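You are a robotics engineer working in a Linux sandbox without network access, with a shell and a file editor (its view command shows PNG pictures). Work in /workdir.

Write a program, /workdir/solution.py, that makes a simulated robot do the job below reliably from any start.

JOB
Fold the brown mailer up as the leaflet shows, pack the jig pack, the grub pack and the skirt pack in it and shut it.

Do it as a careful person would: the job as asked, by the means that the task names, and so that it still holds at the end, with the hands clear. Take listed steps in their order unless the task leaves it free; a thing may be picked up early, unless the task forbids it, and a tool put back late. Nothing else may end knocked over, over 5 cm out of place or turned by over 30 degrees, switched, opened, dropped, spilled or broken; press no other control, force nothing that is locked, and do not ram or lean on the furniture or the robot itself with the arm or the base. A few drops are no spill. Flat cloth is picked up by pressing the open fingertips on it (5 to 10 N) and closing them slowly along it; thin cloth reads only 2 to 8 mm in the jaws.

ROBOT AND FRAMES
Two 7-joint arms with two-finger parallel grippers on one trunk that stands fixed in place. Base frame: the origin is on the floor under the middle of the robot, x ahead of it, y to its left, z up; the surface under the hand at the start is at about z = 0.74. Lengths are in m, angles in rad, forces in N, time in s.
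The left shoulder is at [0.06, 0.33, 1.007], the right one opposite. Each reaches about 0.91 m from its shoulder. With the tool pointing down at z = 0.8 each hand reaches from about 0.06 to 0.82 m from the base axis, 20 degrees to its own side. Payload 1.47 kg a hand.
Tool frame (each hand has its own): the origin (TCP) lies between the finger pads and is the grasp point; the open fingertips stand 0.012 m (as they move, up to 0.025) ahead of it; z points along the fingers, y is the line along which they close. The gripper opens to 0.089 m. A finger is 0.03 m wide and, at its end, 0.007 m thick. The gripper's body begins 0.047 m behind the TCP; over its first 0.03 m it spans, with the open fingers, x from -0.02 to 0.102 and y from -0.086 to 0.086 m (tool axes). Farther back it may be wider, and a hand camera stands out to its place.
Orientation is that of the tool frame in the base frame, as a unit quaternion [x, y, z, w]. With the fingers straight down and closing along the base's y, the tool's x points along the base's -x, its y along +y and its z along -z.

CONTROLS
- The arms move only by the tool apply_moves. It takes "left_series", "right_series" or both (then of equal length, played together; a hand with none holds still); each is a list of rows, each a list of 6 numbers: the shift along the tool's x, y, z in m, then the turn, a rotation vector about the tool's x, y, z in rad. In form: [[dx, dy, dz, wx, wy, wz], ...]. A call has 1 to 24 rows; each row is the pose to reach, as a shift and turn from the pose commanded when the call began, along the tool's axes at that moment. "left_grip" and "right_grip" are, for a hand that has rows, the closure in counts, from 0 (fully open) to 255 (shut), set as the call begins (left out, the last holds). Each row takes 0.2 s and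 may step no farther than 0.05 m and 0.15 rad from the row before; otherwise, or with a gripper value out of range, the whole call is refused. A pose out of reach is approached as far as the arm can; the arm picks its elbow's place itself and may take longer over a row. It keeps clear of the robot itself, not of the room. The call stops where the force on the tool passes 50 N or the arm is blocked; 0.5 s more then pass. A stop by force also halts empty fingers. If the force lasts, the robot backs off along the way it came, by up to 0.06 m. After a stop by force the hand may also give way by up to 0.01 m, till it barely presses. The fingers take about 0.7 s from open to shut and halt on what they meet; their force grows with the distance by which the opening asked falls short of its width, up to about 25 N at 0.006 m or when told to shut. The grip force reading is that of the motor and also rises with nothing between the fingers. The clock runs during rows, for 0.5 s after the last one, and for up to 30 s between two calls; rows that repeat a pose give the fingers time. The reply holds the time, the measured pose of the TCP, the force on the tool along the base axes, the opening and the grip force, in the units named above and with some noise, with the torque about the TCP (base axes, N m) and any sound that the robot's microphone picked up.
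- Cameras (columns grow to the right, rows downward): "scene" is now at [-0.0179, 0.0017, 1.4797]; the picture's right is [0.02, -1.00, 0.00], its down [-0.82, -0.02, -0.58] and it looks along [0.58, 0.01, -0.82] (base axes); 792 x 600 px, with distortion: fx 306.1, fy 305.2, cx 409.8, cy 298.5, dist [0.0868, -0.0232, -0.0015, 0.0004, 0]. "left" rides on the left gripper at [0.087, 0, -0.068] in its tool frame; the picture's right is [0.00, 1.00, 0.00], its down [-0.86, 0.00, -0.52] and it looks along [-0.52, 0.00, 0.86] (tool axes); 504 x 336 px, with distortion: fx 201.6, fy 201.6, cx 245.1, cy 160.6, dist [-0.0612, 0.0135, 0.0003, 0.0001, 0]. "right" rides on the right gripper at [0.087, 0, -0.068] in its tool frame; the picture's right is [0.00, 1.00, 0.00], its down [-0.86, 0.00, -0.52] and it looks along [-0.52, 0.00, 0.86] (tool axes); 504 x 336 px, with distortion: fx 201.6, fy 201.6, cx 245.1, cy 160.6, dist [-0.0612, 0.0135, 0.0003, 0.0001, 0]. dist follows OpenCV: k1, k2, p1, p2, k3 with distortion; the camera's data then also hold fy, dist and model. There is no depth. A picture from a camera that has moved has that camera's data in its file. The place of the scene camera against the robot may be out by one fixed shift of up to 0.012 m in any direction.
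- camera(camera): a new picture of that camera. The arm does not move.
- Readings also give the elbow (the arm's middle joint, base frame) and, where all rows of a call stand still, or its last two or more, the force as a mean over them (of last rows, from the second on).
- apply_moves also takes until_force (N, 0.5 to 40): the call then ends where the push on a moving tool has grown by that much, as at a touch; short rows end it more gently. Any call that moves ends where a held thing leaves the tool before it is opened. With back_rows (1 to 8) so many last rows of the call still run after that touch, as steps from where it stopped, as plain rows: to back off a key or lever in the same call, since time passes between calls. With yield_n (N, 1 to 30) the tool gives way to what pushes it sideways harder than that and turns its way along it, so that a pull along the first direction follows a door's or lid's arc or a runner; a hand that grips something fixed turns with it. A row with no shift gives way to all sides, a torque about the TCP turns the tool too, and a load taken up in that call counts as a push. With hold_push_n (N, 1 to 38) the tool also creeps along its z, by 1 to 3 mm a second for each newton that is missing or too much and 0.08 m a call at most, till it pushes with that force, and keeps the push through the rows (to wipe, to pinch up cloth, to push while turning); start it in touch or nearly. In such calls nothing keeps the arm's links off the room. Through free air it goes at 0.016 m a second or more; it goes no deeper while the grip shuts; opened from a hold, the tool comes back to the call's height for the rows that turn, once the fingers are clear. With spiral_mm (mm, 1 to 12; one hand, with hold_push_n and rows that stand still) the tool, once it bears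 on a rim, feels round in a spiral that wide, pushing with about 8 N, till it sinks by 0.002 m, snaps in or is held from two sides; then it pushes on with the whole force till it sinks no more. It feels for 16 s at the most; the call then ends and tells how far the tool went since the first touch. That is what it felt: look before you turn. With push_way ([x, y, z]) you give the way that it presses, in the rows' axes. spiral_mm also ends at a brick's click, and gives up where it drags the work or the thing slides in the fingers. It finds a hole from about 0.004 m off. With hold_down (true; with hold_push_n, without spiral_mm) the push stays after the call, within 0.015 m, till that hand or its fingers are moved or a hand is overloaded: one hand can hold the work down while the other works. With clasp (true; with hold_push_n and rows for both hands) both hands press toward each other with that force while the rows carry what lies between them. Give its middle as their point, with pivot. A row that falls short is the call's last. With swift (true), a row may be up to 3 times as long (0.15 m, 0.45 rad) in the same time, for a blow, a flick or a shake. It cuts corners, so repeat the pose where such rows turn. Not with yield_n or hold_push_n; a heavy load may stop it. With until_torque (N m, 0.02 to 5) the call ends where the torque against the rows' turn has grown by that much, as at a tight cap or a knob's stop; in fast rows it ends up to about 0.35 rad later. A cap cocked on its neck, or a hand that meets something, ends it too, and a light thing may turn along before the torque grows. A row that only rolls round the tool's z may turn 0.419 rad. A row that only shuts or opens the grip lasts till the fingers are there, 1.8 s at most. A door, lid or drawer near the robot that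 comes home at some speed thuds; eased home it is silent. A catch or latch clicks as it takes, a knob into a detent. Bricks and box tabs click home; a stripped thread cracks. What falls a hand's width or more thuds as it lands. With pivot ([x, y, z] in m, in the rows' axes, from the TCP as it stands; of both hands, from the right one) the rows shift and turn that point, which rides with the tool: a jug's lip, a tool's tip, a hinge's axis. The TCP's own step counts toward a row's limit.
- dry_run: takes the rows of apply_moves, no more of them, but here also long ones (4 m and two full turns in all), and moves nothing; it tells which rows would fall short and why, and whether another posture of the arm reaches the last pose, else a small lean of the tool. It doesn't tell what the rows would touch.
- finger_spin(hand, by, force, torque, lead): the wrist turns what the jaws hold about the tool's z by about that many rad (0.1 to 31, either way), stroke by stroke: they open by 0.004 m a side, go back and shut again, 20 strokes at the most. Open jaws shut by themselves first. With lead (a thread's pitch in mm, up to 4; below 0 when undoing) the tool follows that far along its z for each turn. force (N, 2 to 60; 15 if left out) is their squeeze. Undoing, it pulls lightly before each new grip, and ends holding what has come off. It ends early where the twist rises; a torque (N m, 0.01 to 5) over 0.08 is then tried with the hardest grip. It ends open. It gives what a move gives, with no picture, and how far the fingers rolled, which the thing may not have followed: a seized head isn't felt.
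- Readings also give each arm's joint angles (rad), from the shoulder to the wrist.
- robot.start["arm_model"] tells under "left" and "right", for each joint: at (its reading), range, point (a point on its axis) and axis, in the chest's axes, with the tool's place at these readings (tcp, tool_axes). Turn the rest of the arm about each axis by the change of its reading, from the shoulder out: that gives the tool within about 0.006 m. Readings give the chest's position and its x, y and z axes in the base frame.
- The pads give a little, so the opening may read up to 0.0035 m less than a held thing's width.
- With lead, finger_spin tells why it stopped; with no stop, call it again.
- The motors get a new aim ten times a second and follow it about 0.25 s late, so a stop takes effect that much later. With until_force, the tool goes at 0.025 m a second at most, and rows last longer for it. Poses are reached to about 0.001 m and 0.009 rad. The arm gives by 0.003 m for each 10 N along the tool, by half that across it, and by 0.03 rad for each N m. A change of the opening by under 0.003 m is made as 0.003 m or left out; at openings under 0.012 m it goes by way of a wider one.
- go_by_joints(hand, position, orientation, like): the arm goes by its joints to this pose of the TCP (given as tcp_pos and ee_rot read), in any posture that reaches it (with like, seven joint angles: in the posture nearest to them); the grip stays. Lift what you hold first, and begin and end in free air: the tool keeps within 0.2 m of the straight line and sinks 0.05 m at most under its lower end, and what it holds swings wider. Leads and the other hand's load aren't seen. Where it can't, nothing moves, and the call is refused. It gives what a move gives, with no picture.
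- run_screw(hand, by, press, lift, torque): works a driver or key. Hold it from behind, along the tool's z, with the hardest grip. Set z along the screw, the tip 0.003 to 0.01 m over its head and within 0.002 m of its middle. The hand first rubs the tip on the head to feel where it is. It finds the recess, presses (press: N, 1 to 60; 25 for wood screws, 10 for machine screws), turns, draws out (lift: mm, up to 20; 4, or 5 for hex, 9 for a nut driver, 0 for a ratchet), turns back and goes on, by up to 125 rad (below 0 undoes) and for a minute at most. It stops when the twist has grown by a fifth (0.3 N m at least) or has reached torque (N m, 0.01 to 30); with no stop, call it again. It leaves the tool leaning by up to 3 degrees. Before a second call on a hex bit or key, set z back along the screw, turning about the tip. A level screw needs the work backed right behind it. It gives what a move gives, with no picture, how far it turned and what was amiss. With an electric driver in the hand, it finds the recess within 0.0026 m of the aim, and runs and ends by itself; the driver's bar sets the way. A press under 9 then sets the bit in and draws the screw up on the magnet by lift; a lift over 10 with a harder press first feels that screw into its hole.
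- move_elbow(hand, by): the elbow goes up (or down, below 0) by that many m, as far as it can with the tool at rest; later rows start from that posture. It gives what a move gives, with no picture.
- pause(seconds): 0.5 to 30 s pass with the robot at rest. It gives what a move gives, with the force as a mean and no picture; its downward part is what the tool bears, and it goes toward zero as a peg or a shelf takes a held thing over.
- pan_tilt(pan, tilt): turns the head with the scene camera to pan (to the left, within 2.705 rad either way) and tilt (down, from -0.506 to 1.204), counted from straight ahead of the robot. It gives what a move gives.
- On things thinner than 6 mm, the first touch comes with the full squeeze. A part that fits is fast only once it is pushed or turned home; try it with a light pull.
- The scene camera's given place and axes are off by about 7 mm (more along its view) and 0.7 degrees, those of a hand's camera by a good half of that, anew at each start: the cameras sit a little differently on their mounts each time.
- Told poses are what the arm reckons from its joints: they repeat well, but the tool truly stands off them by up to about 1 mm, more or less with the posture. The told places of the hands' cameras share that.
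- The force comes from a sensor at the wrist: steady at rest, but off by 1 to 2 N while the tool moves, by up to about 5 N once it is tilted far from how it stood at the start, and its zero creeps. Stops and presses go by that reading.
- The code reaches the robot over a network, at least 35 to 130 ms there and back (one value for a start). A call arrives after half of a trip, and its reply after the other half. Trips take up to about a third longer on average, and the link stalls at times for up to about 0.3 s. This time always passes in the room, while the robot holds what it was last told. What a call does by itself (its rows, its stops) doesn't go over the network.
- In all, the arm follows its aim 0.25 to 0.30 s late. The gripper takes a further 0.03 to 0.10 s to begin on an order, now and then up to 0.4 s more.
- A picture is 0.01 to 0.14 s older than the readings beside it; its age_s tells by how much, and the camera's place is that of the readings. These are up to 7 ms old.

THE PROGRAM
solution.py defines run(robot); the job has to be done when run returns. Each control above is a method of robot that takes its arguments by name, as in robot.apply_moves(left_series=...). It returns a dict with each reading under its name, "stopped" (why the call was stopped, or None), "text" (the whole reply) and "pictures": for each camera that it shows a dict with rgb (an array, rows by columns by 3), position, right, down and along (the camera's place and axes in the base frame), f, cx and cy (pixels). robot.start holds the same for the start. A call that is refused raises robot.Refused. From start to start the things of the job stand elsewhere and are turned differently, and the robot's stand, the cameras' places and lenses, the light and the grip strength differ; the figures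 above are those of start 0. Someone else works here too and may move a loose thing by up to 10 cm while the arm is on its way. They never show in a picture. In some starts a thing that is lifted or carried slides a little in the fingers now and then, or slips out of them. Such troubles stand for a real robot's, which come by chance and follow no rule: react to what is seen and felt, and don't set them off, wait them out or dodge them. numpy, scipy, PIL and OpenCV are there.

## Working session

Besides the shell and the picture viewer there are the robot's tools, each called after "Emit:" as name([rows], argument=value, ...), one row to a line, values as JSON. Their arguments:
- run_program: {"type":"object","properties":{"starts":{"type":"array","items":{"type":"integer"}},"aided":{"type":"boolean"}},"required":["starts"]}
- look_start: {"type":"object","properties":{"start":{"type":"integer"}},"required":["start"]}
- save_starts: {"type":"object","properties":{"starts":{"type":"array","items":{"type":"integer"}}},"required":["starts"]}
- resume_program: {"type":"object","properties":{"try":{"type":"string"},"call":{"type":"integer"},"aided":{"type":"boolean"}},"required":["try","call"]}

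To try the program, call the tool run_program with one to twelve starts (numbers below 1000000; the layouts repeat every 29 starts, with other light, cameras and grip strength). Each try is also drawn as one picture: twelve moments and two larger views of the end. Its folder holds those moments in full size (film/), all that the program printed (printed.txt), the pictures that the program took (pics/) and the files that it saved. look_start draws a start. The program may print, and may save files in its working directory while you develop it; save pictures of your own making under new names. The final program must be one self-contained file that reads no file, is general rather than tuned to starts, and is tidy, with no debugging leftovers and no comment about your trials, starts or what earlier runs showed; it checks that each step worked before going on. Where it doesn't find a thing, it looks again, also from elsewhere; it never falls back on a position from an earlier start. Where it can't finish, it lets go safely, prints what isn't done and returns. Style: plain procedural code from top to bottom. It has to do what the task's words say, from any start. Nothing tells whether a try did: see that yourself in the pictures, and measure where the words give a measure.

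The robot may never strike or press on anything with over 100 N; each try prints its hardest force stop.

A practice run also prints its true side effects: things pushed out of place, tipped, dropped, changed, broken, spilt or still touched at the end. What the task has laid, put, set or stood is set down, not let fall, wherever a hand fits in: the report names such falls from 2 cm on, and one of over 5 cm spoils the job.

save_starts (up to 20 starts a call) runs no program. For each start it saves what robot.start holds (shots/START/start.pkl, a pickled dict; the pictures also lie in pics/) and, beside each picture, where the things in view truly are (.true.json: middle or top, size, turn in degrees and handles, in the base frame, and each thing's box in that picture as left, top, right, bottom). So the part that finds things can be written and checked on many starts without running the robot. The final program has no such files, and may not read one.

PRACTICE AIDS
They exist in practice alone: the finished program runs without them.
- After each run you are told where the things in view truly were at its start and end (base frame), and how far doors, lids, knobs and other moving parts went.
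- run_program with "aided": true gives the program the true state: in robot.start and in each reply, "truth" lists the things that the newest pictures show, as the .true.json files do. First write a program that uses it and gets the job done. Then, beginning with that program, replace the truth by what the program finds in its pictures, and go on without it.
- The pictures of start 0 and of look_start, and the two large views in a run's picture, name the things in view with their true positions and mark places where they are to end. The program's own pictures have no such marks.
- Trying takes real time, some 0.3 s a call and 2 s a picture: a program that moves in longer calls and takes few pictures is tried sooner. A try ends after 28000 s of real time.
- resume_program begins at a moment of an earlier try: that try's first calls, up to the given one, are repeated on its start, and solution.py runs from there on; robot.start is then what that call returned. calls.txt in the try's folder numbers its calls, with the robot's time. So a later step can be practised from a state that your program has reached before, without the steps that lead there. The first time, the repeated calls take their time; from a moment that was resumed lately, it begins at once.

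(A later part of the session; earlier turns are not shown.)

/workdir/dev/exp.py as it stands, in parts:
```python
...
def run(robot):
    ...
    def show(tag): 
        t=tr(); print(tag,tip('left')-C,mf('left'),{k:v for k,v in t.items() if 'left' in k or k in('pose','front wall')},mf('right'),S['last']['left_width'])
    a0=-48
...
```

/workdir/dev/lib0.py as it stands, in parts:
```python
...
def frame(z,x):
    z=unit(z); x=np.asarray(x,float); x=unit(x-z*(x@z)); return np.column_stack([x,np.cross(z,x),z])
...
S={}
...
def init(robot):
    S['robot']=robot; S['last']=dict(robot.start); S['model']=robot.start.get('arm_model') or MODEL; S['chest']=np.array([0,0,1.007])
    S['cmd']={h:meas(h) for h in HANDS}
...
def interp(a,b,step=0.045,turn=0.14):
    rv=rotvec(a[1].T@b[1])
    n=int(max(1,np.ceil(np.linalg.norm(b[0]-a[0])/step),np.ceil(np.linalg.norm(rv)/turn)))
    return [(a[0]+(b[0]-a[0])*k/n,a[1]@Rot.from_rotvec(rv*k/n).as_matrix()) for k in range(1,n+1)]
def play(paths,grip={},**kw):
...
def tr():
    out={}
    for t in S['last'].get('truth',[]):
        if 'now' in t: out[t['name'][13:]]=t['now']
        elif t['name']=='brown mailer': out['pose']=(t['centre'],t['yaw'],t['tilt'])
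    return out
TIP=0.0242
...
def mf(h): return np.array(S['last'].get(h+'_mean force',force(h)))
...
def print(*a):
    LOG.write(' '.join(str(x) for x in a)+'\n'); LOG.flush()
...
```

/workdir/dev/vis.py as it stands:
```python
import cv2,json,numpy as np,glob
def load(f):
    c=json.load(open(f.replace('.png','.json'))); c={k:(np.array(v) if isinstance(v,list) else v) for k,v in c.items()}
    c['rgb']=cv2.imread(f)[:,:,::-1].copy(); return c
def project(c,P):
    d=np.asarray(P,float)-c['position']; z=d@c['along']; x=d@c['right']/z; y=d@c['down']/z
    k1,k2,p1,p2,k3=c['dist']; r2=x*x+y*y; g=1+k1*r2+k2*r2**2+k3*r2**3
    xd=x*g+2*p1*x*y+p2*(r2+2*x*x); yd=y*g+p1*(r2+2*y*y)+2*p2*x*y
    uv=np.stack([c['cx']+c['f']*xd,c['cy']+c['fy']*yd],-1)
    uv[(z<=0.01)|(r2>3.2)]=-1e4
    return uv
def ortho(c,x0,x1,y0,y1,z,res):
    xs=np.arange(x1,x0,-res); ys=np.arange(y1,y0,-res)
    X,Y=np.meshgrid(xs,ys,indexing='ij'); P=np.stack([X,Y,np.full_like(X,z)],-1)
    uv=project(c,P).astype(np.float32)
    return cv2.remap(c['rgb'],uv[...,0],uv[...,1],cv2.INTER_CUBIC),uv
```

View /workdir/dev/m0.png

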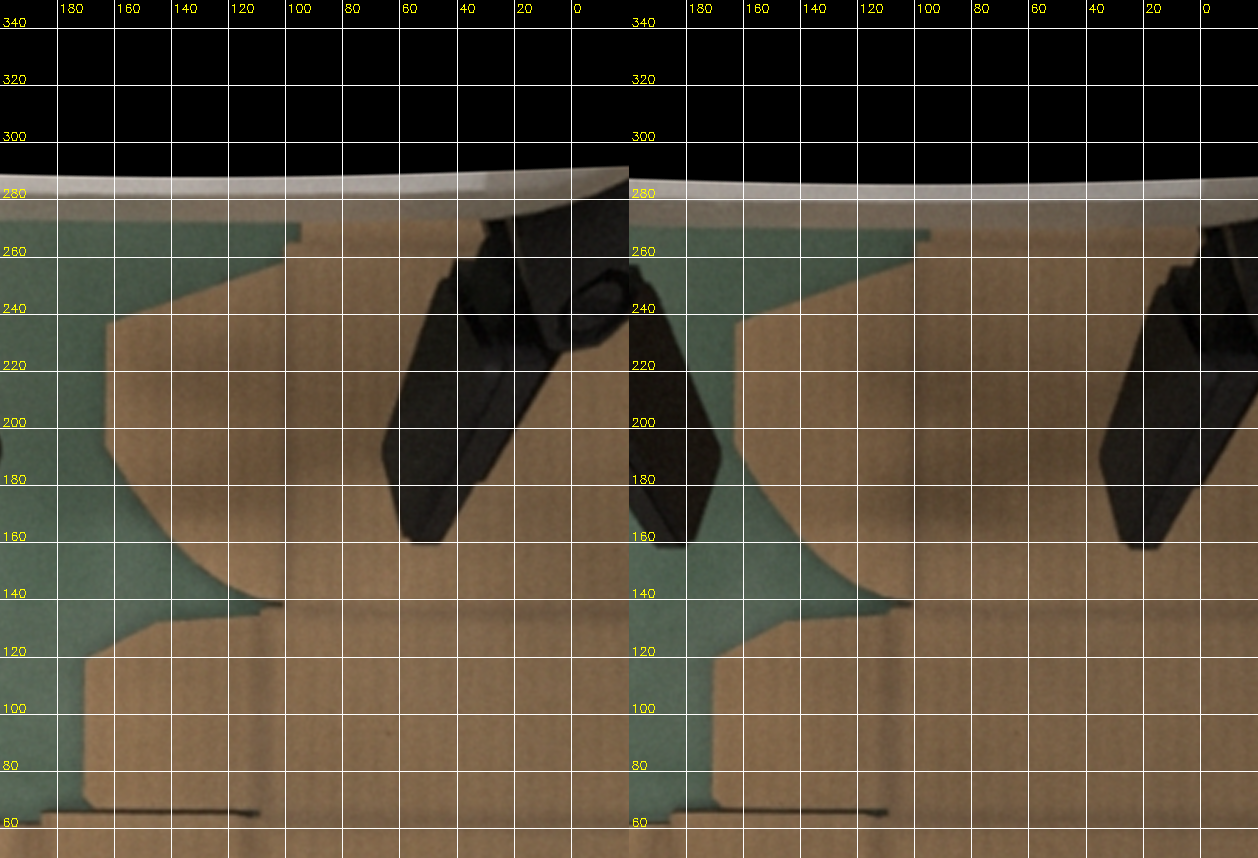

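```bash
cd /workdir; cat > dev/sim.py <<'EOF'
"""Rough local stand-in for the robot and the mailer (floating hands)."""
import numpy as np, mujoco, cv2, pickle, re
from scipy.spatial.transform import Rotation as Rot
T=0.0015
EAR=[(0.003,0),(0.071,0),(0.068,0.038),(0.055,0.063),(0.006,0.063),(0.003,0.060)]
WING=[(0.003,0),(0.0045,0.011),(0.009,0.021),(0.0155,0.031),(0.025,0.041),(0.038,0.051),(0.057,0.0635),(0.100,0.0635),(0.1225,0)]
TUCK=[(0,-0.0925),(0.046,-0.0925),(0.060,-0.086),(0.066,-0.072),(0.066,0.072),(0.060,0.086),(0.046,0.0925),(0,0.0925)]
def rect(x0,x1,y0,y1): return [(x0,y0),(x1,y0),(x1,y1),(x0,y1)]
def panels():
    P=[('front wall','base',(-0.0665,0),(0,1,0),rect(-0.0735,0,-0.105,0.105),0.21),
       ('back wall','base',(0.0665,0),(0,-1,0),rect(0,0.0725,-0.105,0.105),0.21),
       ('lid','back wall',(0.0725,0),(0,-1,0),rect(0,0.130,-0.097,0.097),0.194),
       ('tuck flap','lid',(0.130,0),(0,-1,0),TUCK,0.185)]
    for n,s in(('left',1),('right',-1)):
        P+=[(n+' front ear','front wall',(0,s*0.105),(s,0,0),[(-a,s*b) for a,b in EAR],0.068),
            (n+' back ear','back wall',(0,s*0.105),(s,0,0),[(a,s*b) for a,b in EAR],0.068),
            (n+' lid wing','lid',(0,s*0.097),(s,0,0),[(a,s*b) for a,b in WING],0.12),
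            (n+' outer wall','base',(0,s*0.108),(s,0,0),rect(-0.068,0.068,0,s*0.073),0.136),
            (n+' wall top',n+' outer wall',(0,s*0.073),(s,0,0),rect(-0.068,0.068,0,s*0.007),0.136),
            (n+' inner wall',n+' wall top',(0,s*0.007),(s,0,0),rect(-0.061,0.061,0,s*0.0712),0.122)]
    return P
PAN=panels()
def f3(v): return ' '.join('%.6g'%x for x in v)
def build(lay,mu_t=0.4,mu_f=0.65,mu_c=0.4):
    A=[]
    def mesh(n,V): A.append('<mesh name="%s" vertex="%s"/>'%(n,f3(np.ravel(V))))
    def slab(n,poly):
        poly=np.array(poly,float); a=abs(cv2.contourArea((poly*1000).astype(np.float32)))*1e-6
        at='name="%s" class="card" mass="%g"'%(n,a*0.5)
        if len(poly)==4:
            lo,hi=poly.min(0),poly.max(0); return '<geom %s type="box" pos="%s 0" size="%s %g"/>'%(at,f3((lo+hi)/2),f3((hi-lo)/2),T)
        mesh(n,[(x,y,z) for x,y in poly for z in(-T,T)]); return '<geom %s type="mesh" mesh="%s"/>'%(at,n)
    def kids(par):
        s=''
        for n,p,o,ax,poly,L in PAN:
            if p==par: s+='<body name="%s" pos="%s 0"><joint name="%s" axis="%s" range="-100 178" armature="2e-5" damping="0.002" frictionloss="%g"/>%s%s</body>'%(n,f3(o),n,f3(ax),0.08*L,slab(n,poly),kids(n))
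        return s
    x,y,yaw=lay['box']
    W='<body name="base" pos="%g %g 0.7415" euler="0 0 %g"><freejoint name="base"/>%s%s</body>'%(x,y,yaw+90,slab('base',rect(-0.0665,0.0665,-0.108,0.108)),kids('base'))
    x,y,yaw=lay['board']; t=np.radians(yaw)
    W+='<body name="order board" pos="%g %g 0.746" euler="0 0 %g"><freejoint/><geom name="board" type="box" size="0.06 0.12 0.006" mass="0.2" rgba="0.5 0.3 0.15 1"/></body>'%(x,y,yaw)
    for i,(n,c) in enumerate((('jig','0.9 0.4 0.1'),('grub','0.2 0.7 0.2'),('skirt','0.2 0.3 0.9'))):
        W+='<body name="%s pack" pos="%g %g 0.76" euler="0 0 %g"><freejoint name="%s"/><geom name="%s" type="box" size="0.0475 0.023 0.008" mass="0.03" rgba="%s 1"/></body>'%(n,x-(i-1)*0.08*np.sin(t),y+(i-1)*0.08*np.cos(t),yaw,n,n,c)
    E='';U=''
    for s in(1,-1):
        mesh('fin%d'%s,[(x*w,s*y,z) for x in(-1,1) for y,z,w in((-0.0235,0.0605,0.015),(-0.0205,0.0605,0.015),(-0.019,0.059,0.015),(-0.019,0.023,0.015),(-0.0235,0.023,0.015))])
        mesh('rib%d'%s,[(x*0.009,s*y,z) for x in(-1,1) for y,z in((-0.019,0.053),(-0.013,0.053),(0.007,0.002),(0.0,-0.007),(-0.021,0.012))])
    for h,yy in(('left',0.2),('right',-0.2)):
        b='<body name="%s" gravcomp="1">'%h
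        for a,k in zip(('1 0 0','0 1 0','0 0 1'),(2000,2000,1800)): b+='<joint type="slide" axis="%s" stiffness="%g" damping="170"/>'%(a,k)
        b+='<joint type="ball" stiffness="80" damping="6" armature="0.1"/><inertial pos="0 0 0" mass="5" diaginertia="0.01 0.01 0.01"/>'
        mesh(h+'body',[(x*a,y*c,z) for x in(-1,1) for y in(-1,1) for a,c,z in((0.019,0.048,-0.047),(0.021,0.051,-0.075),(0.036,0.045,-0.11),(0.037,0.037,-0.15))])
        b+='<geom class="hand" name="%s body" type="mesh" mesh="%sbody" rgba=".9 .9 .9 1"/>'%(h,h)
        b+='<geom class="hand" name="%s box" type="box" pos="-0.047 0 -0.102" size="0.013 0.02 0.023" rgba=".7 .7 .7 1"/>'%h
        b+='<geom class="hand" name="%s camera" type="box" pos="0.086 0 -0.073" size="0.016 0.013 0.013"/><geom class="hand" name="%s bracket" type="box" pos="0.055 0 -0.082" size="0.03 0.008 0.004"/>'%(h,h)
        b+='<geom class="hand" name="%s wrist" type="cylinder" pos="0 0 -0.22" size="0.047 0.07" rgba=".9 .9 .9 1"/>'%h
        for s in(1,-1):
            n='%s%d'%(h,s)
            b+='<body gravcomp="1" pos="0 %g -0.0909"><joint name="%sd" axis="%d 0 0" armature="0.005" damping="0.3"/><geom class="hand" name="%s knuckle" type="capsule" fromto="0 0 0 0 %g 0.042" size="0.007"/>'%(s*0.035,n,s,n,s*0.0355)
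            b+='<geom class="hand" name="%s elbow" type="box" pos="0 %g 0.022" size="0.012 0.006 0.012" euler="%g 0 0"/>'%(n,s*0.026,-s*40)
            b+='<body gravcomp="1" pos="0 %g 0.042039"><joint name="%sf" axis="%d 0 0" armature="0.005"/><geom class="hand" name="%s pad" type="box" pos="0 %g 0.042" size="0.015 0.002 0.019"/><geom class="hand" name="%s finger" type="mesh" mesh="fin%d"/><geom class="hand" name="%s rib" type="mesh" mesh="rib%d"/></body></body>'%(s*0.035465,n,-s,n,-s*0.024,n,s,n,s)
            b+='<body gravcomp="1" pos="0 %g -0.0759"><joint name="%si" axis="%d 0 0" armature="0.005"/><geom class="hand" name="%s link" type="box" pos="0 %g 0.021" size="0.015 0.005 0.032" euler="%g 0 0"/></body>'%(s*0.02,n,s,n,s*0.0177,-s*40.1)
            E+='<joint joint1="%sf" joint2="%sd" solref="0.003 1" solimp="0.99 0.999 0.001"/><joint joint1="%si" joint2="%sd" solref="0.003 1"/>'%(n,n,n,n)
        E+='<joint joint1="%s1d" joint2="%s-1d" solref="0.003 1" solimp="0.99 0.999 0.001"/>'%(h,h)
        U+='<position joint="%s1d" kp="42" forcerange="-2.6 2.6"/>'%h
        W+=b+'</body>'
    for n,s in(('left',1),('right',-1)):
        E+='<connect name="%s latch" body1="%s inner wall" body2="base" anchor="0 %g 0" active="false" solref="0.01 1"/>'%(n,n,s*0.072)
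    fx=lay.get('front',0.28)
    xml='''<mujoco><option timestep="0.001" integrator="implicitfast" cone="elliptic" impratio="5"/><default><geom solref="0.004 1" solimp="0.95 0.99 0.001" friction="%g" contype="1" conaffinity="7"/>
    <default class="card"><geom rgba="0.75 0.58 0.38 1" friction="%g"/></default><default class="hand"><geom rgba=".25 .25 .25 1" mass="0.02" friction="%g" priority="1" contype="2" conaffinity="1"/></default></default>
    <asset>%s</asset><worldbody><geom name="table" type="box" pos="%g 0.2 0.72" size="0.35 0.7 0.02" rgba=".3 .45 .35 1" priority="1"/><geom name="leaflet" type="box" pos="%g 0.1 0.87" size="0.003 0.21 0.13" rgba="1 1 1 1"/>%s</worldbody><equality>%s</equality><actuator>%s</actuator></mujoco>'''%(mu_t,mu_c,mu_f,''.join(A),fx+0.35,fx+0.56,W,E,U)
    m=mujoco.MjModel.from_xml_string(xml)
    for g in range(m.ngeom):
        n=m.geom(g).name
        if re.match(r'right(1|-1)? (body|box|camera|bracket|wrist|knuckle|elbow|pad|finger|rib|link)',n): m.geom_contype[g]=4; m.geom_conaffinity[g]=3
        elif m.geom_contype[g]==2: m.geom_conaffinity[g]=5
    for b in range(m.nbody):
        gs=np.where(m.geom_bodyid==b)[0]
        if len(gs): m.body_contype[b]=np.bitwise_or.reduce(m.geom_contype[gs]); m.body_conaffinity[b]=np.bitwise_or.reduce(m.geom_conaffinity[gs])
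    for n,s in(('left',1),('right',-1)): m.eq_data[m.eq(n+' latch').id,3:6]=[0,s*0.101,0.001]
    return m
WID=([0,30,60,90,120,150,180,210,230,240,250,255],[0.0888,0.0789,0.0677,0.0576,0.0467,0.0367,0.0257,0.0156,0.0095,0.0056,0.0024,-0.006])
def w2q(w): return np.arccos((w/2+0.026003-0.035)/0.055)-np.arctan2(0.042039,0.035465)
def q2w(q): return 2*(0.035+0.055*np.cos(q+np.arctan2(0.042039,0.035465))-0.026003)
class Refused(Exception): pass
class Robot:
    Refused=Refused
    def __init__(s,lay,model=None,**kw):
        s.m=build(lay,**kw); s.d=mujoco.MjData(s.m); m,d=s.m,s.d; s.model=model
        s.j=np.array([m.joint(p[0]).id for p in PAN]); s.qa=m.jnt_qposadr[s.j]; s.da=m.jnt_dofadr[s.j]; s.L=np.array([p[5] for p in PAN])
        s.peak=np.zeros(len(PAN)); s.extra=np.zeros(len(PAN)); s.names=[p[0] for p in PAN]
        s.hq={h:m.jnt_qposadr[m.body(h).jntadr[0]] for h in('left','right')}
        s.cmd={h:(np.array([0.42,y,1.03]),np.diag([-1.,1,-1])) for h,y in(('left',0.2),('right',-0.2))}
        s.aim={h:[s.cmd[h][0].copy(),Rot.from_matrix(s.cmd[h][1])] for h in s.cmd}
        s.grip={h:0 for h in s.cmd}; s.gq={h:0. for h in s.cmd}; s.F={h:np.zeros(6) for h in s.cmd}
        for h in s.cmd: s.setspring(h); d.qpos[s.hq[h]:s.hq[h]+7]=m.qpos_spring[s.hq[h]:s.hq[h]+7]
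        s.frames=[]; s.seen={}; s.watch=None; s.check=None; s.film=0; s.tfilm=0; s.view=None; s.latch=True
        s.hb={h:[b for b in range(m.nbody) if m.body_rootid[b]==m.body(h).id] for h in s.cmd}
        s.tick({}); s.start=s.reply(); s.start['arm_model']=model
    def save(s): return pickle.dumps((s.d.qpos,s.d.qvel,s.d.time,s.d.eq_active,s.peak,s.extra,s.cmd,s.aim,s.grip,s.gq))
    def load(s,b):
        q,v,t,e,s.peak,s.extra,s.cmd,s.aim,s.grip,s.gq=pickle.loads(b); s.d.qpos[:]=q; s.d.qvel[:]=v; s.d.time=t; s.d.eq_active[:]=e; s.tfilm=t; s.tick({})
    def setspring(s,h):
        a=s.hq[h]; s.m.qpos_spring[a:a+3]=s.aim[h][0]; s.m.qpos_spring[a+3:a+7]=s.aim[h][1].as_quat()[[3,0,1,2]]
    def tick(s,tgt):
        m,d=s.m,s.d
        for i,h in enumerate(s.cmd):
            p,R=tgt.get(h) or (s.cmd[h][0],Rot.from_matrix(s.cmd[h][1])); a=s.aim[h]
            a[0]=a[0]+0.17*(p-a[0]); a[1]=Rot.from_rotvec(0.17*(R*a[1].inv()).as_rotvec())*a[1]; s.setspring(h)
            s.gq[h]+=np.clip(w2q(np.interp(s.grip[h],*WID))-s.gq[h],-0.026,0.026); d.ctrl[i]=s.gq[h]
        for k in range(4):
            th=np.degrees(d.qpos[s.qa]); s.peak=np.maximum(s.peak,th); p=s.peak
            rest=np.maximum(0,0.55*p-7)*np.clip((p-13)/20,0,1)+s.extra
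            M=np.interp(p,[0,14,60,100,130,180],[0,1.33,1.3,0.93,0.78,0.75])*s.L
            k=np.where(p<14,0.095*s.L,M/np.maximum(p-rest+s.extra,1))
            m.jnt_stiffness[s.j]=np.degrees(k); m.qpos_spring[s.qa]=np.radians(rest)
            mujoco.mj_step(m,d,5)
        s.extra+=0.02/40*np.maximum(0,np.where(th>p-8,0.075*p*(p>20),0)-s.extra)
        mujoco.mj_rnePostConstraint(m,d)
        for h in s.cmd:
            w=d.cfrc_ext[s.hb[h]].sum(0); s.F[h]=np.r_[w[3:],w[:3]+np.cross(d.subtree_com[m.body(h).id]-d.body(h).xpos,w[3:])]
        for n,sg in(('left',1),('right',-1)):
            b=d.body(n+' inner wall'); B=d.body('base'); e=B.xmat.reshape(3,3).T@(b.xpos+b.xmat.reshape(3,3)@[0,sg*0.072,0]-B.xpos)-[0,sg*0.101,0.001]
            if s.latch and abs(e[1])<0.002 and abs(e[2])<0.0015 and not d.eq_active[m.eq(n+' latch').id]: d.eq_active[m.eq(n+' latch').id]=1; print('      [click %s]'%n)
        f=np.zeros(6)
        for i in range(d.ncon):
            c=d.contact[i]; a,b=c.geom
            if m.geom_contype[a]>1 or m.geom_contype[b]>1:
                mujoco.mj_contactForce(m,d,i,f); k=tuple(sorted((m.geom(a).name,m.geom(b).name)))
                if f[0]>s.seen.get(k,0.05): s.seen[k]=f[0]
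        if s.film and d.time>=s.tfilm: s.tfilm=d.time+s.film; s.snap()
    def touched(s):
        o=', '.join('%s|%s %.0f'%(k[0],k[1],v) for k,v in s.seen.items()); s.seen={}; return o.replace('left','L').replace('right','R')
    def pose(s,h): b=s.d.body(h); return b.xpos.copy(),b.xmat.reshape(3,3).copy()
    def truth(s):
        d=s.d; out=[]
        for n,b in (('brown mailer','base'),('jig pack',)*2,('grub pack',)*2,('skirt pack',)*2,('order board',)*2):
            R=d.body(b).xmat.reshape(3,3); out.append(dict(name=n,centre=[round(float(x),4) for x in d.body(b).xpos],yaw=round(float(np.degrees(np.arctan2(R[1,0],R[0,0])))-90*(b=='base'),1),tilt=round(float(np.degrees(np.arccos(min(1,R[2,2])))),1)))
        return out+[dict(name='brown mailer '+n,now=round(float(np.degrees(d.qpos[a])),1)) for n,a in zip(s.names,s.qa)]
    def reply(s,stop=None,mean=None):
        r=dict(stopped=stop,text='',time_s=round(s.d.time,1),truth=s.truth(),pictures={})
        for h in s.cmd:
            p,R=s.pose(h); r[h+'_tcp_pos']=p; r[h+'_ee_rot']=Rot.from_matrix(R).as_quat(); r[h+'_ft_force']=s.F[h][:3].round(2); r[h+'_ft_torque']=s.F[h][3:].round(3)
            r[h+'_width']=round(max(0,q2w(s.d.joint(h+'1d').qpos[0])),4); r[h+'_grasp_force']=0; r[h+'_joint angles']=[0]*7
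            if mean: r[h+'_mean force']=s.F[h][:3].round(2)
        return r
    def wait(s,t):
        for i in range(int(t/0.02)): s.tick({})
    def run(s,rows,until=None,limit=50):
        F0={h:s.F[h][:3].copy() for h in s.cmd}; prev={h:(s.cmd[h][0],Rot.from_matrix(s.cmd[h][1])) for h in rows}
        for i in range(len(next(iter(rows.values())))):
            L=max(np.linalg.norm(rows[h][i][0]-prev[h][0]) for h in rows)
            n=10 if not until else max(10,int(L/0.025/0.02))
            rv={h:(rows[h][i][1]*prev[h][1].inv()).as_rotvec() for h in rows}
            if s.check:
                for h in rows: s.check(h,rows[h][i][0],rows[h][i][1].as_matrix())
            for k in range(1,n+1):
                t={h:(prev[h][0]+(rows[h][i][0]-prev[h][0])*k/n,Rot.from_rotvec(rv[h]*k/n)*prev[h][1]) for h in rows}; s.tick(t)
                why=None
                for h in s.cmd:
                    if np.linalg.norm(s.F[h][:3])>limit: why='stopped in row %d (%s hand): the force on the tool passed its limit'%(i+1,h)
                    if until and h in rows and np.linalg.norm(s.F[h][:3]-F0[h])>until: why='stopped in row %d (%s hand): until_force'%(i+1,h)
                if why:
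                    for h in s.cmd: s.cmd[h]=s.pose(h)
                    s.wait(0.5); return why
            prev={h:rows[h][i] for h in rows}
        for h in rows: s.cmd[h]=(prev[h][0],prev[h][1].as_matrix())
    def apply_moves(s,left_series=None,right_series=None,left_grip=None,right_grip=None,until_force=None,**kw):
        assert not kw,kw
        rows={}; still=False
        for h,ser,g in(('left',left_series,left_grip),('right',right_series,right_grip)):
            if ser is None: continue
            ser=np.array(ser); assert 1<=len(ser)<=24
            st=np.vstack([np.zeros(6),ser]); R=Rot.from_rotvec(st[:,3:]); dr=(R[:-1].inv()*R[1:]).as_rotvec()
            roll=np.hypot(dr[:,0],dr[:,1])<1e-3
            if np.linalg.norm(np.diff(st[:,:3],axis=0),axis=1).max()>0.05 or (np.linalg.norm(dr,axis=1)>np.where(roll,0.419,0.15)).any(): raise Refused('step too long')
            p,R=s.cmd[h]; rows[h]=[(p+R@r[:3],Rot.from_matrix(R)*Rot.from_rotvec(r[3:])) for r in ser]
            if g is not None: s.grip[h]=g
            still=len(ser)>1 and np.allclose(ser[-1],ser[-2])
        why=s.run(rows,until_force); s.wait(0.6)
        return s.reply(why,still)
    def go_by_joints(s,hand,position,orientation,like=None):
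        p0,R0=s.cmd[hand][0],Rot.from_matrix(s.cmd[hand][1]); rv=(Rot.from_quat(orientation)*R0.inv()).as_rotvec(); c=s.check; s.check=None
        why=s.run({hand:[(p0+(np.array(position)-p0)*k/10,Rot.from_rotvec(rv*k/10)*R0) for k in range(1,11)]}); s.wait(0.6); s.check=c
        if c: c(hand,s.cmd[hand][0],s.cmd[hand][1],True)
        return s.reply(why)
    def pause(s,seconds): s.wait(seconds); return s.reply(None,True)
    def camera(s,camera): return dict(truth=s.truth(),pictures={},stopped=None)
    def render(s,az,el,dist=0.55,W=320,H=240,at=None,fov=0.42):
        m,d=s.m,s.d; at=d.body('base').xpos+[0,0,0.05] if at is None else np.array(at)
        az,el=np.radians([az,el]); z=np.array([np.cos(az)*np.cos(el),np.sin(az)*np.cos(el),-np.sin(el)]); x=np.array([np.sin(az),-np.cos(az),0]); y=np.cross(z,x); o=at-dist*z
        a,b=np.meshgrid((np.arange(W)-W/2)/W*2*fov,(np.arange(H)-H/2)/W*2*fov); V=(z+a[...,None]*x+b[...,None]*y).reshape(-1,3); V/=np.linalg.norm(V,axis=1)[:,None]
        g=np.zeros(len(V),np.int32); t=np.zeros(len(V)); N=np.zeros(len(V)*3)
        mujoco.mj_multiRay(m,d,o,V.ravel(),None,1,-1,g,t,N,len(V),3.0)
        N=N.reshape(-1,3); sh=0.45+0.3*np.abs((N*V).sum(1))+0.3*np.abs(N@np.array([0.3,0.5,0.8]))
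        im=np.where(g[:,None]>=0,m.geom_rgba[g,:3]*sh[:,None],0.6).reshape(H,W,3); G=g.reshape(H,W)
        e=np.zeros((H,W),bool); e[1:]|=G[1:]!=G[:-1]; e[:,1:]|=G[:,1:]!=G[:,:-1]; im[e]*=0.55
        return (np.clip(im,0,1)*255).astype(np.uint8)
    def snap(s,tag=''):
        for v in s.view or [dict(az=20,el=25)]:
            im=s.render(**v); cv2.putText(im,'%.1f %s'%(s.d.time,tag),(3,14),0,0.45,(255,255,0)); s.frames.append(im)
    def sheet(s,f,cols=5):
        F=s.frames+[np.zeros_like(s.frames[0])]*(-len(s.frames)%cols)
        cv2.imwrite(f,np.vstack([np.hstack(F[i:i+cols]) for i in range(0,len(F),cols)])[:,:,::-1]); s.frames=[]
EOF
cat > /tmp/t.py <<'EOF'
import sys,time; sys.path.insert(0,'/workdir/dev')
from sim import *
r=Robot(dict(box=(0.476,0.17,-90),board=(0.446,-0.263,-42)))
t=time.time(); r.apply_moves(left_series=[[0,0,0.04*k,0,0,0] for k in range(1,6)],left_grip=255,right_series=[[0,0.04*k,0.04*k,0,0,0] for k in range(1,6)]); print(time.time()-t,r.d.time,r.reply()['left_width'],r.touched())
t=time.time(); r.view=[dict(az=20,el=25),dict(az=0,el=5),dict(az=90,el=80,dist=0.9)]; r.snap(); print(time.time()-t); r.sheet('/workdir/dev/m0.png',3)
EOF
python /tmp/t.py
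```

```text
Traceback (most recent call last):
  File "/tmp/t.py", line 4, in <module>
    t=time.time(); r.apply_moves(left_series=[[0,0,0.04*k,0,0,0] for k in range(1,6)],left_grip=255,right_series=[[0,0.04*k,0.04*k,0,0,0] for k in range(1,6)]); print(time.time()-t,r.d.time,r.reply()['left_width'],r.touched())
                   ~~~~~~~~~~~~~^^^^^^^^^^^^^^^^^^^^^^^^^^^^^^^^^^^^^^^^^^^^^^^^^^^^^^^^^^^^^^^^^^^^^^^^^^^^^^^^^^^^^^^^^^^^^^^^^^^^^^^^^^^^^^^^^^^^^^^^^^^^^^^
  File "/workdir/dev/sim.py", line 177, in apply_moves
    if np.linalg.norm(np.diff(st[:,:3],axis=0),axis=1).max()>0.05 or (np.linalg.norm(dr,axis=1)>np.where(roll,0.419,0.15)).any(): raise Refused('step too long')
                                                                                                                                  ^^^^^^^^^^^^^^^^^^^^^^^^^^^^^^
sim.Refused: step too long
```

View /workdir/dev/m0.png

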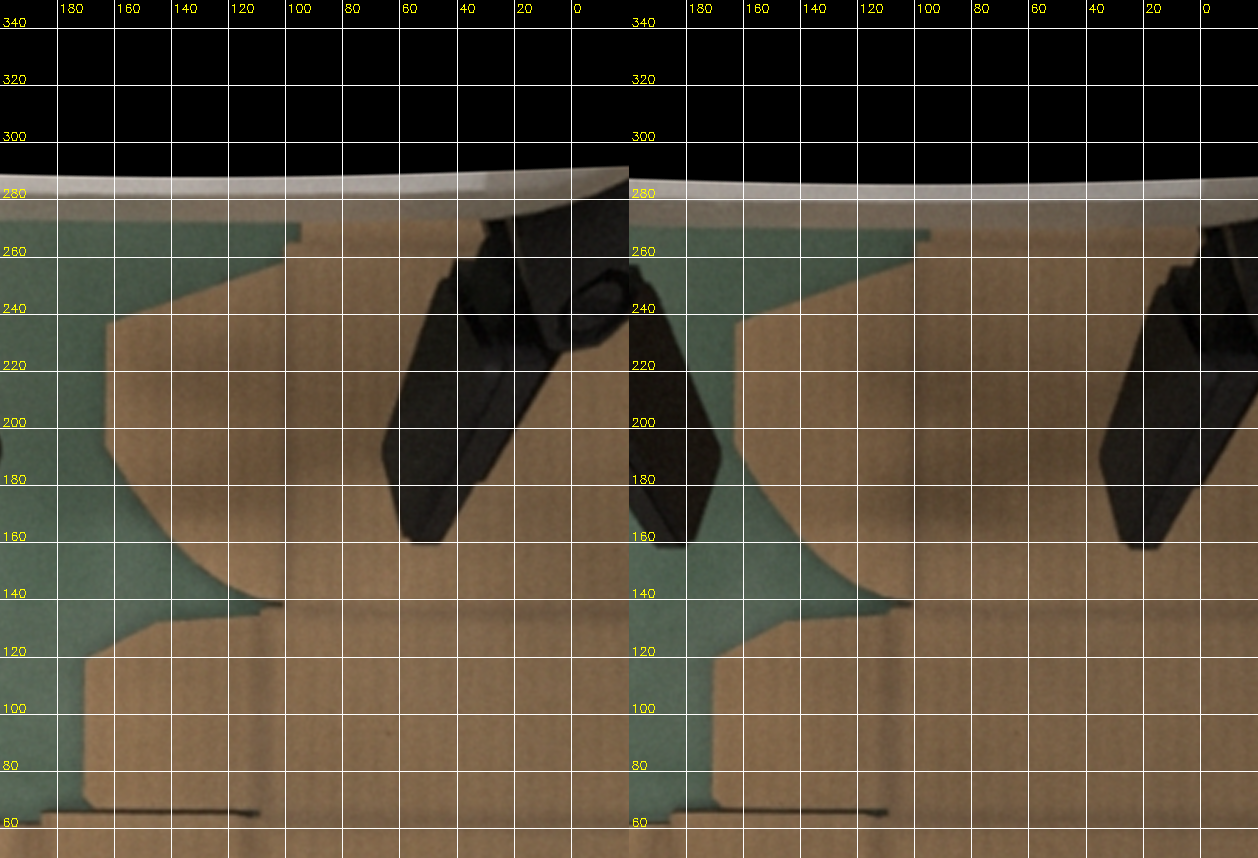

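```bash
cd /workdir; sed -i 's/\[0,0.04\*k,0.04\*k,0,0,0\]/[0,0.02*k,0.04*k,0,0,0]/' /tmp/t.py; python /tmp/t.py
```

```text
0.2254009246826172 1.6199999999999324 0 
0.09262776374816895
```

View /workdir/dev/m0.png

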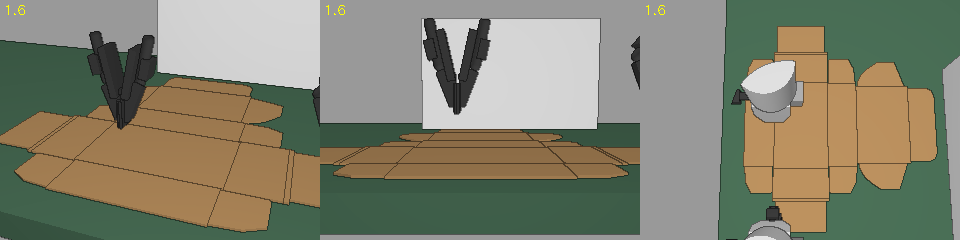

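```bash
cd /workdir; python - <<'EOF'
import re
s=open('dev/sim.py').read()
a=s.index("        a,b=np.meshgrid((np.arange(W)"); b=s.index("    def snap(")
s=s[:a]+'''        if not hasattr(s,'hulls'):
            from scipy.spatial import ConvexHull
            s.hulls=[]
            for g in range(m.ngeom):
                ty=m.geom_type[g]; z_=m.geom_size[g]
                if ty==6: V=np.array([[i,j,k] for i in(-1,1) for j in(-1,1) for k in(-1,1)])*z_
                elif ty==7: i=m.geom_dataid[g]; V=m.mesh_vert[m.mesh_vertadr[i]:m.mesh_vertadr[i]+m.mesh_vertnum[i]].astype(float)
                else: V=np.array([[z_[0]*np.cos(t),z_[0]*np.sin(t),k*z_[1]] for t in np.arange(8)*np.pi/4 for k in(-1,1)])
                h=ConvexHull(V); fs={}
                for e,t in zip(h.equations,h.simplices): fs.setdefault(tuple(e.round(4)),set()).update(t)
                s.hulls.append([(np.array(e[:3]),V[list(t)]) for e,t in fs.items()])
        f=W/2/fov; im=np.full((H,W,3),0.6); Z=np.zeros((H,W)); G=np.full((H,W),-1); M=np.array([x,y,z]); A,B=np.meshgrid((np.arange(W)-W/2)/f,(np.arange(H)-H/2)/f)
        for g in range(m.ngeom):
            R=M@d.geom_xmat[g].reshape(3,3); t=M@(d.geom_xpos[g]-o)
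            for n,V in s.hulls[g]:
                P=V@R.T+t; N=R@n; c=N@P[0]
                if c>=0: continue
                if P[:,2].min()<0.02:
                    if g>0 or n[2]<0.9: continue
                    w=(N[0]*A+N[1]*B+N[2])/c; Q=np.stack([A,B,A*0+1],-1)/np.maximum(w,1e-6)[...,None]; Q=(Q-t)@R; k=(w>0)&(np.abs(Q[...,:2])<m.geom_size[0,:2]).all(-1); im[k]=m.geom_rgba[0,:3]; Z[k]=w[k]; G[k]=0; continue
                q=P[:,:2]/P[:,2:]*f+[W/2,H/2]; x0,y0=np.clip(np.floor(q.min(0)).astype(int),0,[W,H]); x1,y1=np.clip(np.ceil(q.max(0)).astype(int)+1,0,[W,H])
                if x1<=x0 or y1<=y0: continue
                k=np.zeros((y1-y0,x1-x0),np.uint8); cv2.fillConvexPoly(k,cv2.convexHull(((q-[x0,y0])*16).astype(np.int32)),1,shift=4); sl=np.s_[y0:y1,x0:x1]
                w=np.clip((N[0]*A[sl]+N[1]*B[sl]+N[2])/c,1/P[:,2].max(),1/P[:,2].min()); k=(k>0)&(w>Z[sl])
                Z[sl][k]=w[k]; G[sl][k]=g; im[sl][k]=m.geom_rgba[g,:3]*(0.5+0.3*abs(N[2])+0.35*abs((M.T@N)@[0.3,0.5,0.8]))
        e=np.zeros((H,W),bool); e[1:]|=G[1:]!=G[:-1]; e[:,1:]|=G[:,1:]!=G[:,:-1]; im[e]*=0.6
        return (np.clip(im,0,1)*255).astype(np.uint8)
'''+s[b:]
open('dev/sim.py','w').write(s)
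EOF
python /tmp/t.py
cat > /tmp/l.py <<'EOF'
import json,glob,sys,numpy as np,cv2
sys.path.insert(0,'/workdir/dev')
from vis import *
ims=[]
for n in range(20):
    d=json.load(open(glob.glob('/workdir/shots/%d/pics/*scene.true.json'%n)[0])); d=d if isinstance(d,list) else d['things']
    T={t['name']:t for t in d}
    print(n,[(k[:6],T[k]['centre'][:2],T[k]['yaw']) for k in T if 'mailer ' not in k and 'pack' not in k and 'centre' in T[k]])
    c=load(glob.glob('/workdir/shots/%d/pics/*scene.png'%n)[0]); im,_=ortho(c,0.1,1.1,-0.6,0.7,0.742,0.0036); im=im.copy()
    for x in np.arange(0.2,1.1,0.1): cv2.line(im,(0,int((1.1-x)/0.0036)),(8,int((1.1-x)/0.0036)),(255,255,0))
    cv2.putText(im,str(n),(12,14),0,0.5,(255,0,0)); ims.append(im)
cv2.imwrite('/workdir/dev/m1.png',np.vstack([np.hstack(ims[i:i+5]) for i in range(0,20,5)])[:,:,::-1])
EOF
python /tmp/l.py
```

```text
0.23318219184875488 1.6199999999999324 0 
0.052809953689575195
0 [('brown ', [0.48, 0.195], -107.0), ('order ', [0.521, -0.237], -33.0)]
1 [('brown ', [0.476, 0.17], -90.0), ('order ', [0.446, -0.263], -42.0)]
2 [('brown ', [0.571, 0.018], -54.0)]
3 [('brown ', [0.526, 0.17], -90.0), ('order ', [0.611, -0.248], 17.0)]
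4 [('brown ', [0.512, 0.138], -90.0)]
5 [('brown ', [0.426, 0.17], -90.0), ('order ', [0.527, -0.242], 57.0)]
6 [('brown ', [0.476, 0.12], -90.0)]
7 [('brown ', [0.526, 0.17], -90.0), ('order ', [0.602, -0.248], -12.0)]
8 [('brown ', [0.526, 0.17], -90.0), ('order ', [0.486, -0.261], 25.0)]
9 [('brown ', [0.573, 0.24], -78.0)]
10 [('brown ', [0.426, 0.17], -90.0), ('order ', [0.467, -0.202], 101.0)]
11 [('brown ', [0.459, 0.086], -60.0), ('order ', [0.398, -0.241], -103.0)]
12 [('brown ', [0.526, 0.17], -90.0), ('order ', [0.572, -0.259], -142.0)]
13 [('brown ', [0.476, 0.12], -90.0), ('order ', [0.453, -0.294], -159.0)]
14 [('brown ', [0.602, 0.224], -144.0), ('order ', [0.585, -0.261], -81.0)]
15 [('brown ', [0.461, 0.234], -61.0), ('order ', [0.477, -0.237], 82.0)]
16 [('brown ', [0.526, 0.17], -90.0), ('order ', [0.523, -0.251], -32.0)]
17 [('brown ', [0.54, 0.187], -99.0)]
18 [('brown ', [0.481, 0.194], -116.0), ('order ', [0.45, -0.246], 21.0)]
19 [('brown ', [0.508, 0.182], -121.0), ('order ', [0.569, -0.25], 6.0)]
```

View /workdir/dev/m1.png

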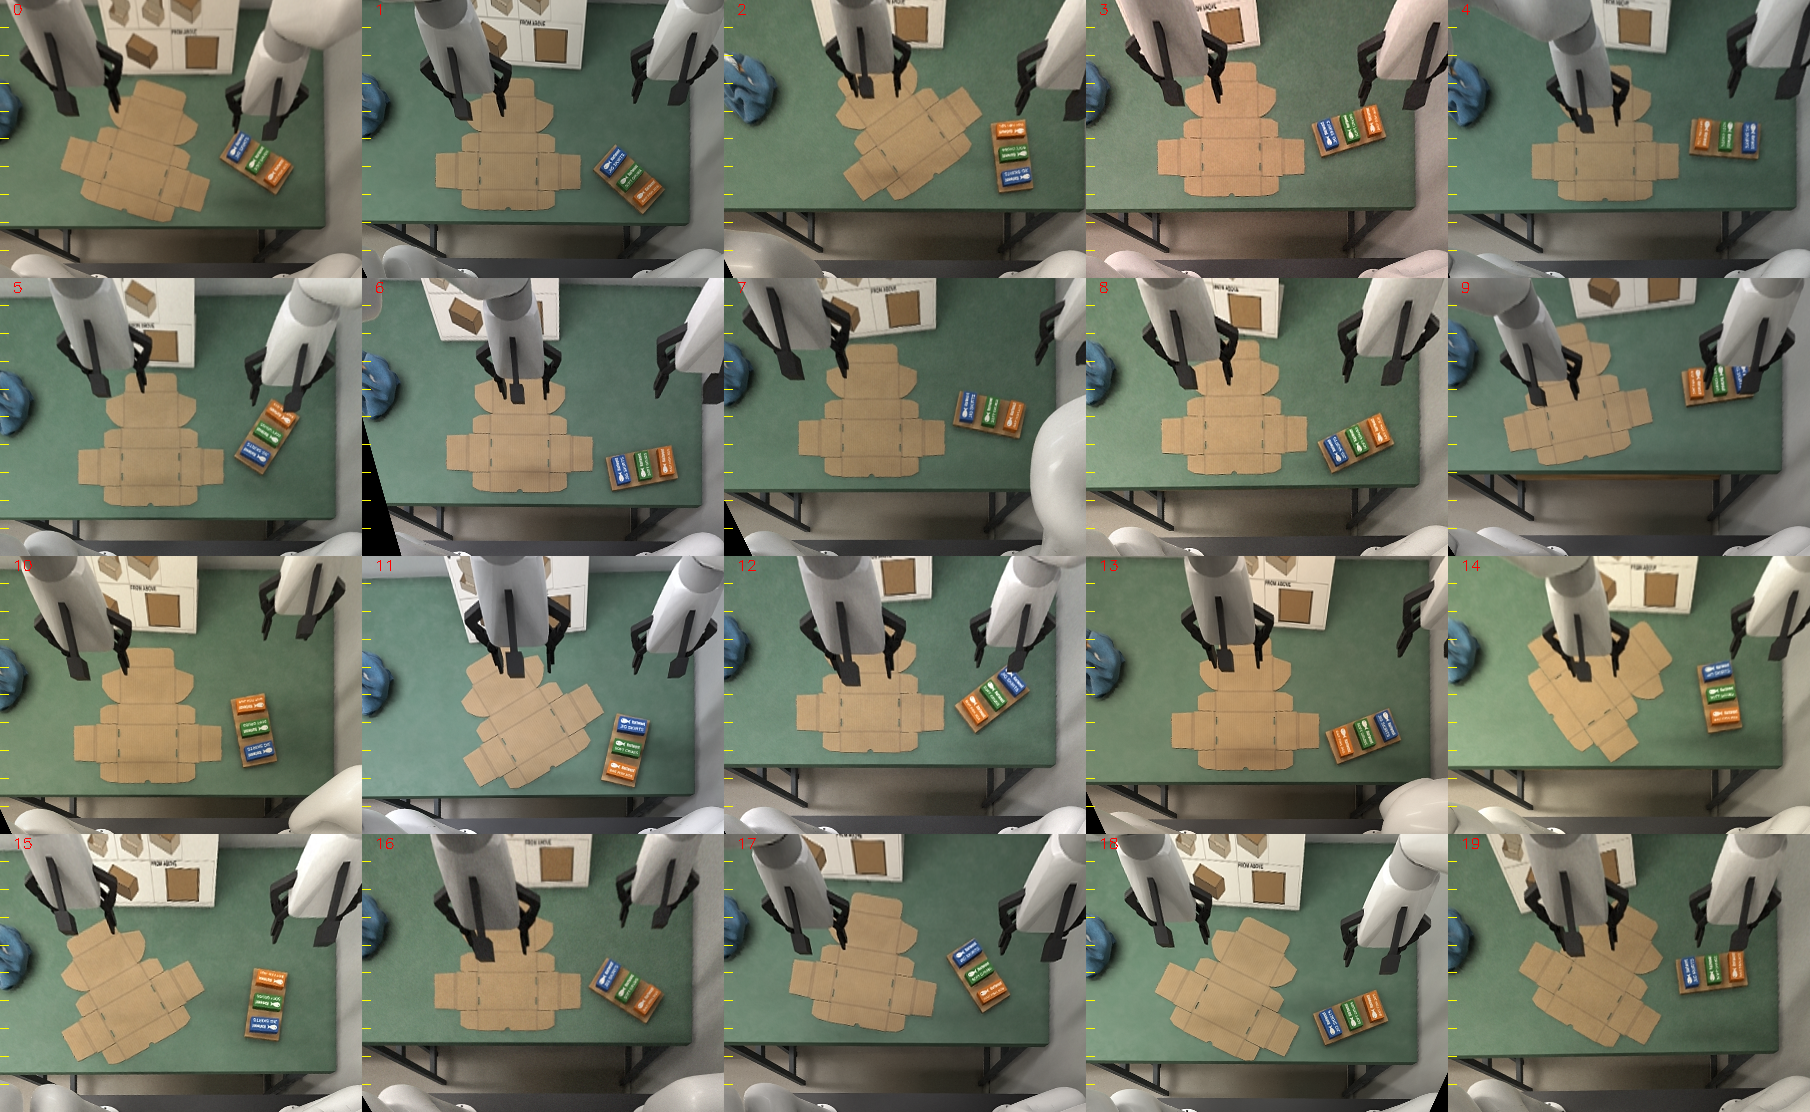

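```bash
cd /workdir; cat > dev/exp.py <<'EOF'
def run(robot):
    init(robot); t0=time.time()
    robot.camera(camera='scene'); S['last']=robot.pause(seconds=0.5)
    C=np.r_[tr()['pose'][0][:2],0.74]
    v=0.075
    H=C+[-0.0665,v,0.0015]
    Rl=frame([0.45,-0.35,-0.85],[0,1,0])
    def pos(th,r=0.055):
        t=np.radians(th); return H+r*np.array([-np.cos(t),0,np.sin(t)])+0.008*np.array([-np.sin(t),0,-np.cos(t)])
    S['cmd']['left']=(pos(130)-TIP*Rl[:,2],Rl)
    def to(a,b):
        play({'left':[(pos(x)-TIP*Rl[:,2],Rl) for x in np.linspace(a,b,8)[1:]]}); return tr().get('front wall')
    for T in (5,10,15,30,60,120):
        t1=time.time()
        while T>0: S['last']=robot.pause(seconds=min(30,T)); T-=30
        print(S['last']['time_s'],tr().get('front wall'),mf('left'),'real',time.time()-t1,'rest',to(130,50)); to(50,130)
    to(130,50)
    for i in range(3):
        S['last']=robot.pause(seconds=30); print(tr().get('front wall'))
    print('to 92',to(50,92),'rest',to(92,50))
    print('real',time.time()-t0,S['last']['time_s'])
EOF
cat dev/lib0.py dev/exp.py > solution.py
```

```text
(no output)
```

Emit:
resume_program(try="runs/022_start1", call=66, aided=true)

```text
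start 1: the program ran to its end; ended at 470 s after 30 calls; force stops 0; side effects: lure box is still touched; picture: runs/025_start1/film.png
truly, at the start (base frame, m): brown mailer middle [0.476, 0.17, 0.741], turned -90.0 degrees; jig pack middle [0.393, -0.323, 0.76], turned -45.0 degrees; brown mailer inside top [0.48, 0.17, 0.743], turned -90.0 degrees; grub pack middle [0.446, -0.263, 0.76], turned -42.0 degrees; skirt pack middle [0.499, -0.204, 0.76], turned -38.0 degrees; order board middle [0.446, -0.263, 0.746], turned -42.0 degrees; brown mailer front wall middle [0.373, 0.17, 0.741], turned to 0.0 degrees (shut 90.0, open 0.0); brown mailer right front ear middle [0.374, 0.035, 0.741], turned to -0.0 degrees (shut 90.0, open 0.0); brown mailer left front ear middle [0.374, 0.305, 0.741], turned to -0.0 degrees (shut 90.0, open 0.0); brown mailer back wall middle [0.579, 0.17, 0.741], turned to -0.0 degrees (shut 90.0, open 0.0); brown mailer right outer wall middle [0.476, 0.025, 0.741], turned to 0.0 degrees (shut 90.0, open 0.0); brown mailer left outer wall middle [0.476, 0.315, 0.741], turned to 0.0 degrees (shut 90.0, open 0.0); brown mailer right inner wall middle [0.476, -0.054, 0.741], turned to 0.0 degrees (shut 90.0, open 0.0); brown mailer right wall top middle [0.476, -0.015, 0.741], turned to 0.0 degrees (shut 90.0, open 0.0); brown mailer left wall top middle [0.476, 0.355, 0.741], turned to 0.0 degrees (shut 90.0, open 0.0); brown mailer right back ear middle [0.578, 0.035, 0.741], turned to 0.0 degrees (shut 90.0, open 0.0)
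truly, at the end (base frame, m): brown mailer middle [0.479, 0.171, 0.741], turned -91.0 degrees; jig pack middle [0.393, -0.323, 0.76], turned -45.0 degrees; brown mailer inside top [0.483, 0.171, 0.743], turned -91.0 degrees; grub pack middle [0.446, -0.263, 0.76], turned -42.0 degrees; skirt pack middle [0.499, -0.204, 0.76], turned -38.0 degrees; brown mailer back wall middle [0.582, 0.17, 0.741], turned to 0.0 degrees (shut 90.0, open 0.0); brown mailer left front ear middle [0.405, 0.307, 0.776], turned to 0.0 degrees (shut 90.0, open 0.0); brown mailer front wall middle [0.404, 0.172, 0.777], turned to 76.5 degrees (shut 90.0, open 0.0); brown mailer left back ear middle [0.582, 0.305, 0.742], turned to 0.0 degrees (shut 90.0, open 0.0); brown mailer left outer wall middle [0.48, 0.316, 0.742], turned to 0.0 degrees (shut 90.0, open 0.0); brown mailer right back ear middle [0.579, 0.035, 0.741], turned to 0.0 degrees (shut 90.0, open 0.0); brown mailer right outer wall middle [0.477, 0.026, 0.741], turned to 0.0 degrees (shut 90.0, open 0.0); brown mailer left wall top middle [0.48, 0.356, 0.742], turned to -0.0 degrees (shut 90.0, open 0.0); brown mailer lid middle [0.683, 0.169, 0.741], turned to -0.0 degrees (shut 90.0, open 0.0); brown mailer right front ear middle [0.403, 0.037, 0.776], turned to 0.0 degrees (shut 90.0, open 0.0); brown mailer left inner wall middle [0.481, 0.395, 0.742], turned to -0.0 degrees (shut 90.0, open 0.0)
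truly, parts that move: brown mailer front wall turns from 90 (shut) to 0 (open) degrees: 0 at the start, 0 to 129.6 on the way, 76.5 at the end; brown mailer right front ear turns from 90 (shut) to 0 (open) degrees: -0 at the start, -0 to -0 on the way, 0 at the end; brown mailer left front ear turns from 90 (shut) to 0 (open) degrees: -0 at the start, -0 to -0 on the way, 0 at the end; brown mailer back wall turns from 90 (shut) to 0 (open) degrees: -0 at the start, -0 to -0 on the way, 0 at the end; brown mailer right outer wall turns from 90 (shut) to 0 (open) degrees: 0 at the start, 0 to 0 on the way, 0 at the end; brown mailer left outer wall turns from 90 (shut) to 0 (open) degrees: 0 at the start, 0 to 0 on the way, 0 at the end; brown mailer right inner wall turns from 90 (shut) to 0 (open) degrees: 0 at the start, 0 to 0 on the way, 0 at the end; brown mailer right wall top turns from 90 (shut) to 0 (open) degrees: 0 at the start, 0 to 0 on the way, -0 at the end
```

```bash
cd /workdir; d=$(ls -d runs/* | tail -1); grep -v REC $d/log.txt | sed "s/left //g; s/'//g"
```

```text
106.6 128.6 [-3.9   0.35  0.57] real 7.464994430541992 rest 75.2
121.3 129.2 [-3.87 -0.21  0.18] real 14.059024572372437 rest 76.4
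141.0 129.0 [-2.32 -0.51  1.33] real 18.151462078094482 rest 76.4
175.7 128.8 [-2.25  0.81  1.72] real 39.85400724411011 rest 76.4
241.0 128.7 [-2.09 -0.22  1.67] real 80.50168967247009 rest 76.4
367.5 129.0 [-2.14  0.65  1.23] real 144.13938784599304 rest 76.4
76.5
76.4
76.4
to 92 93.1 rest 76.5
real 474.3790080547333 469.6
```

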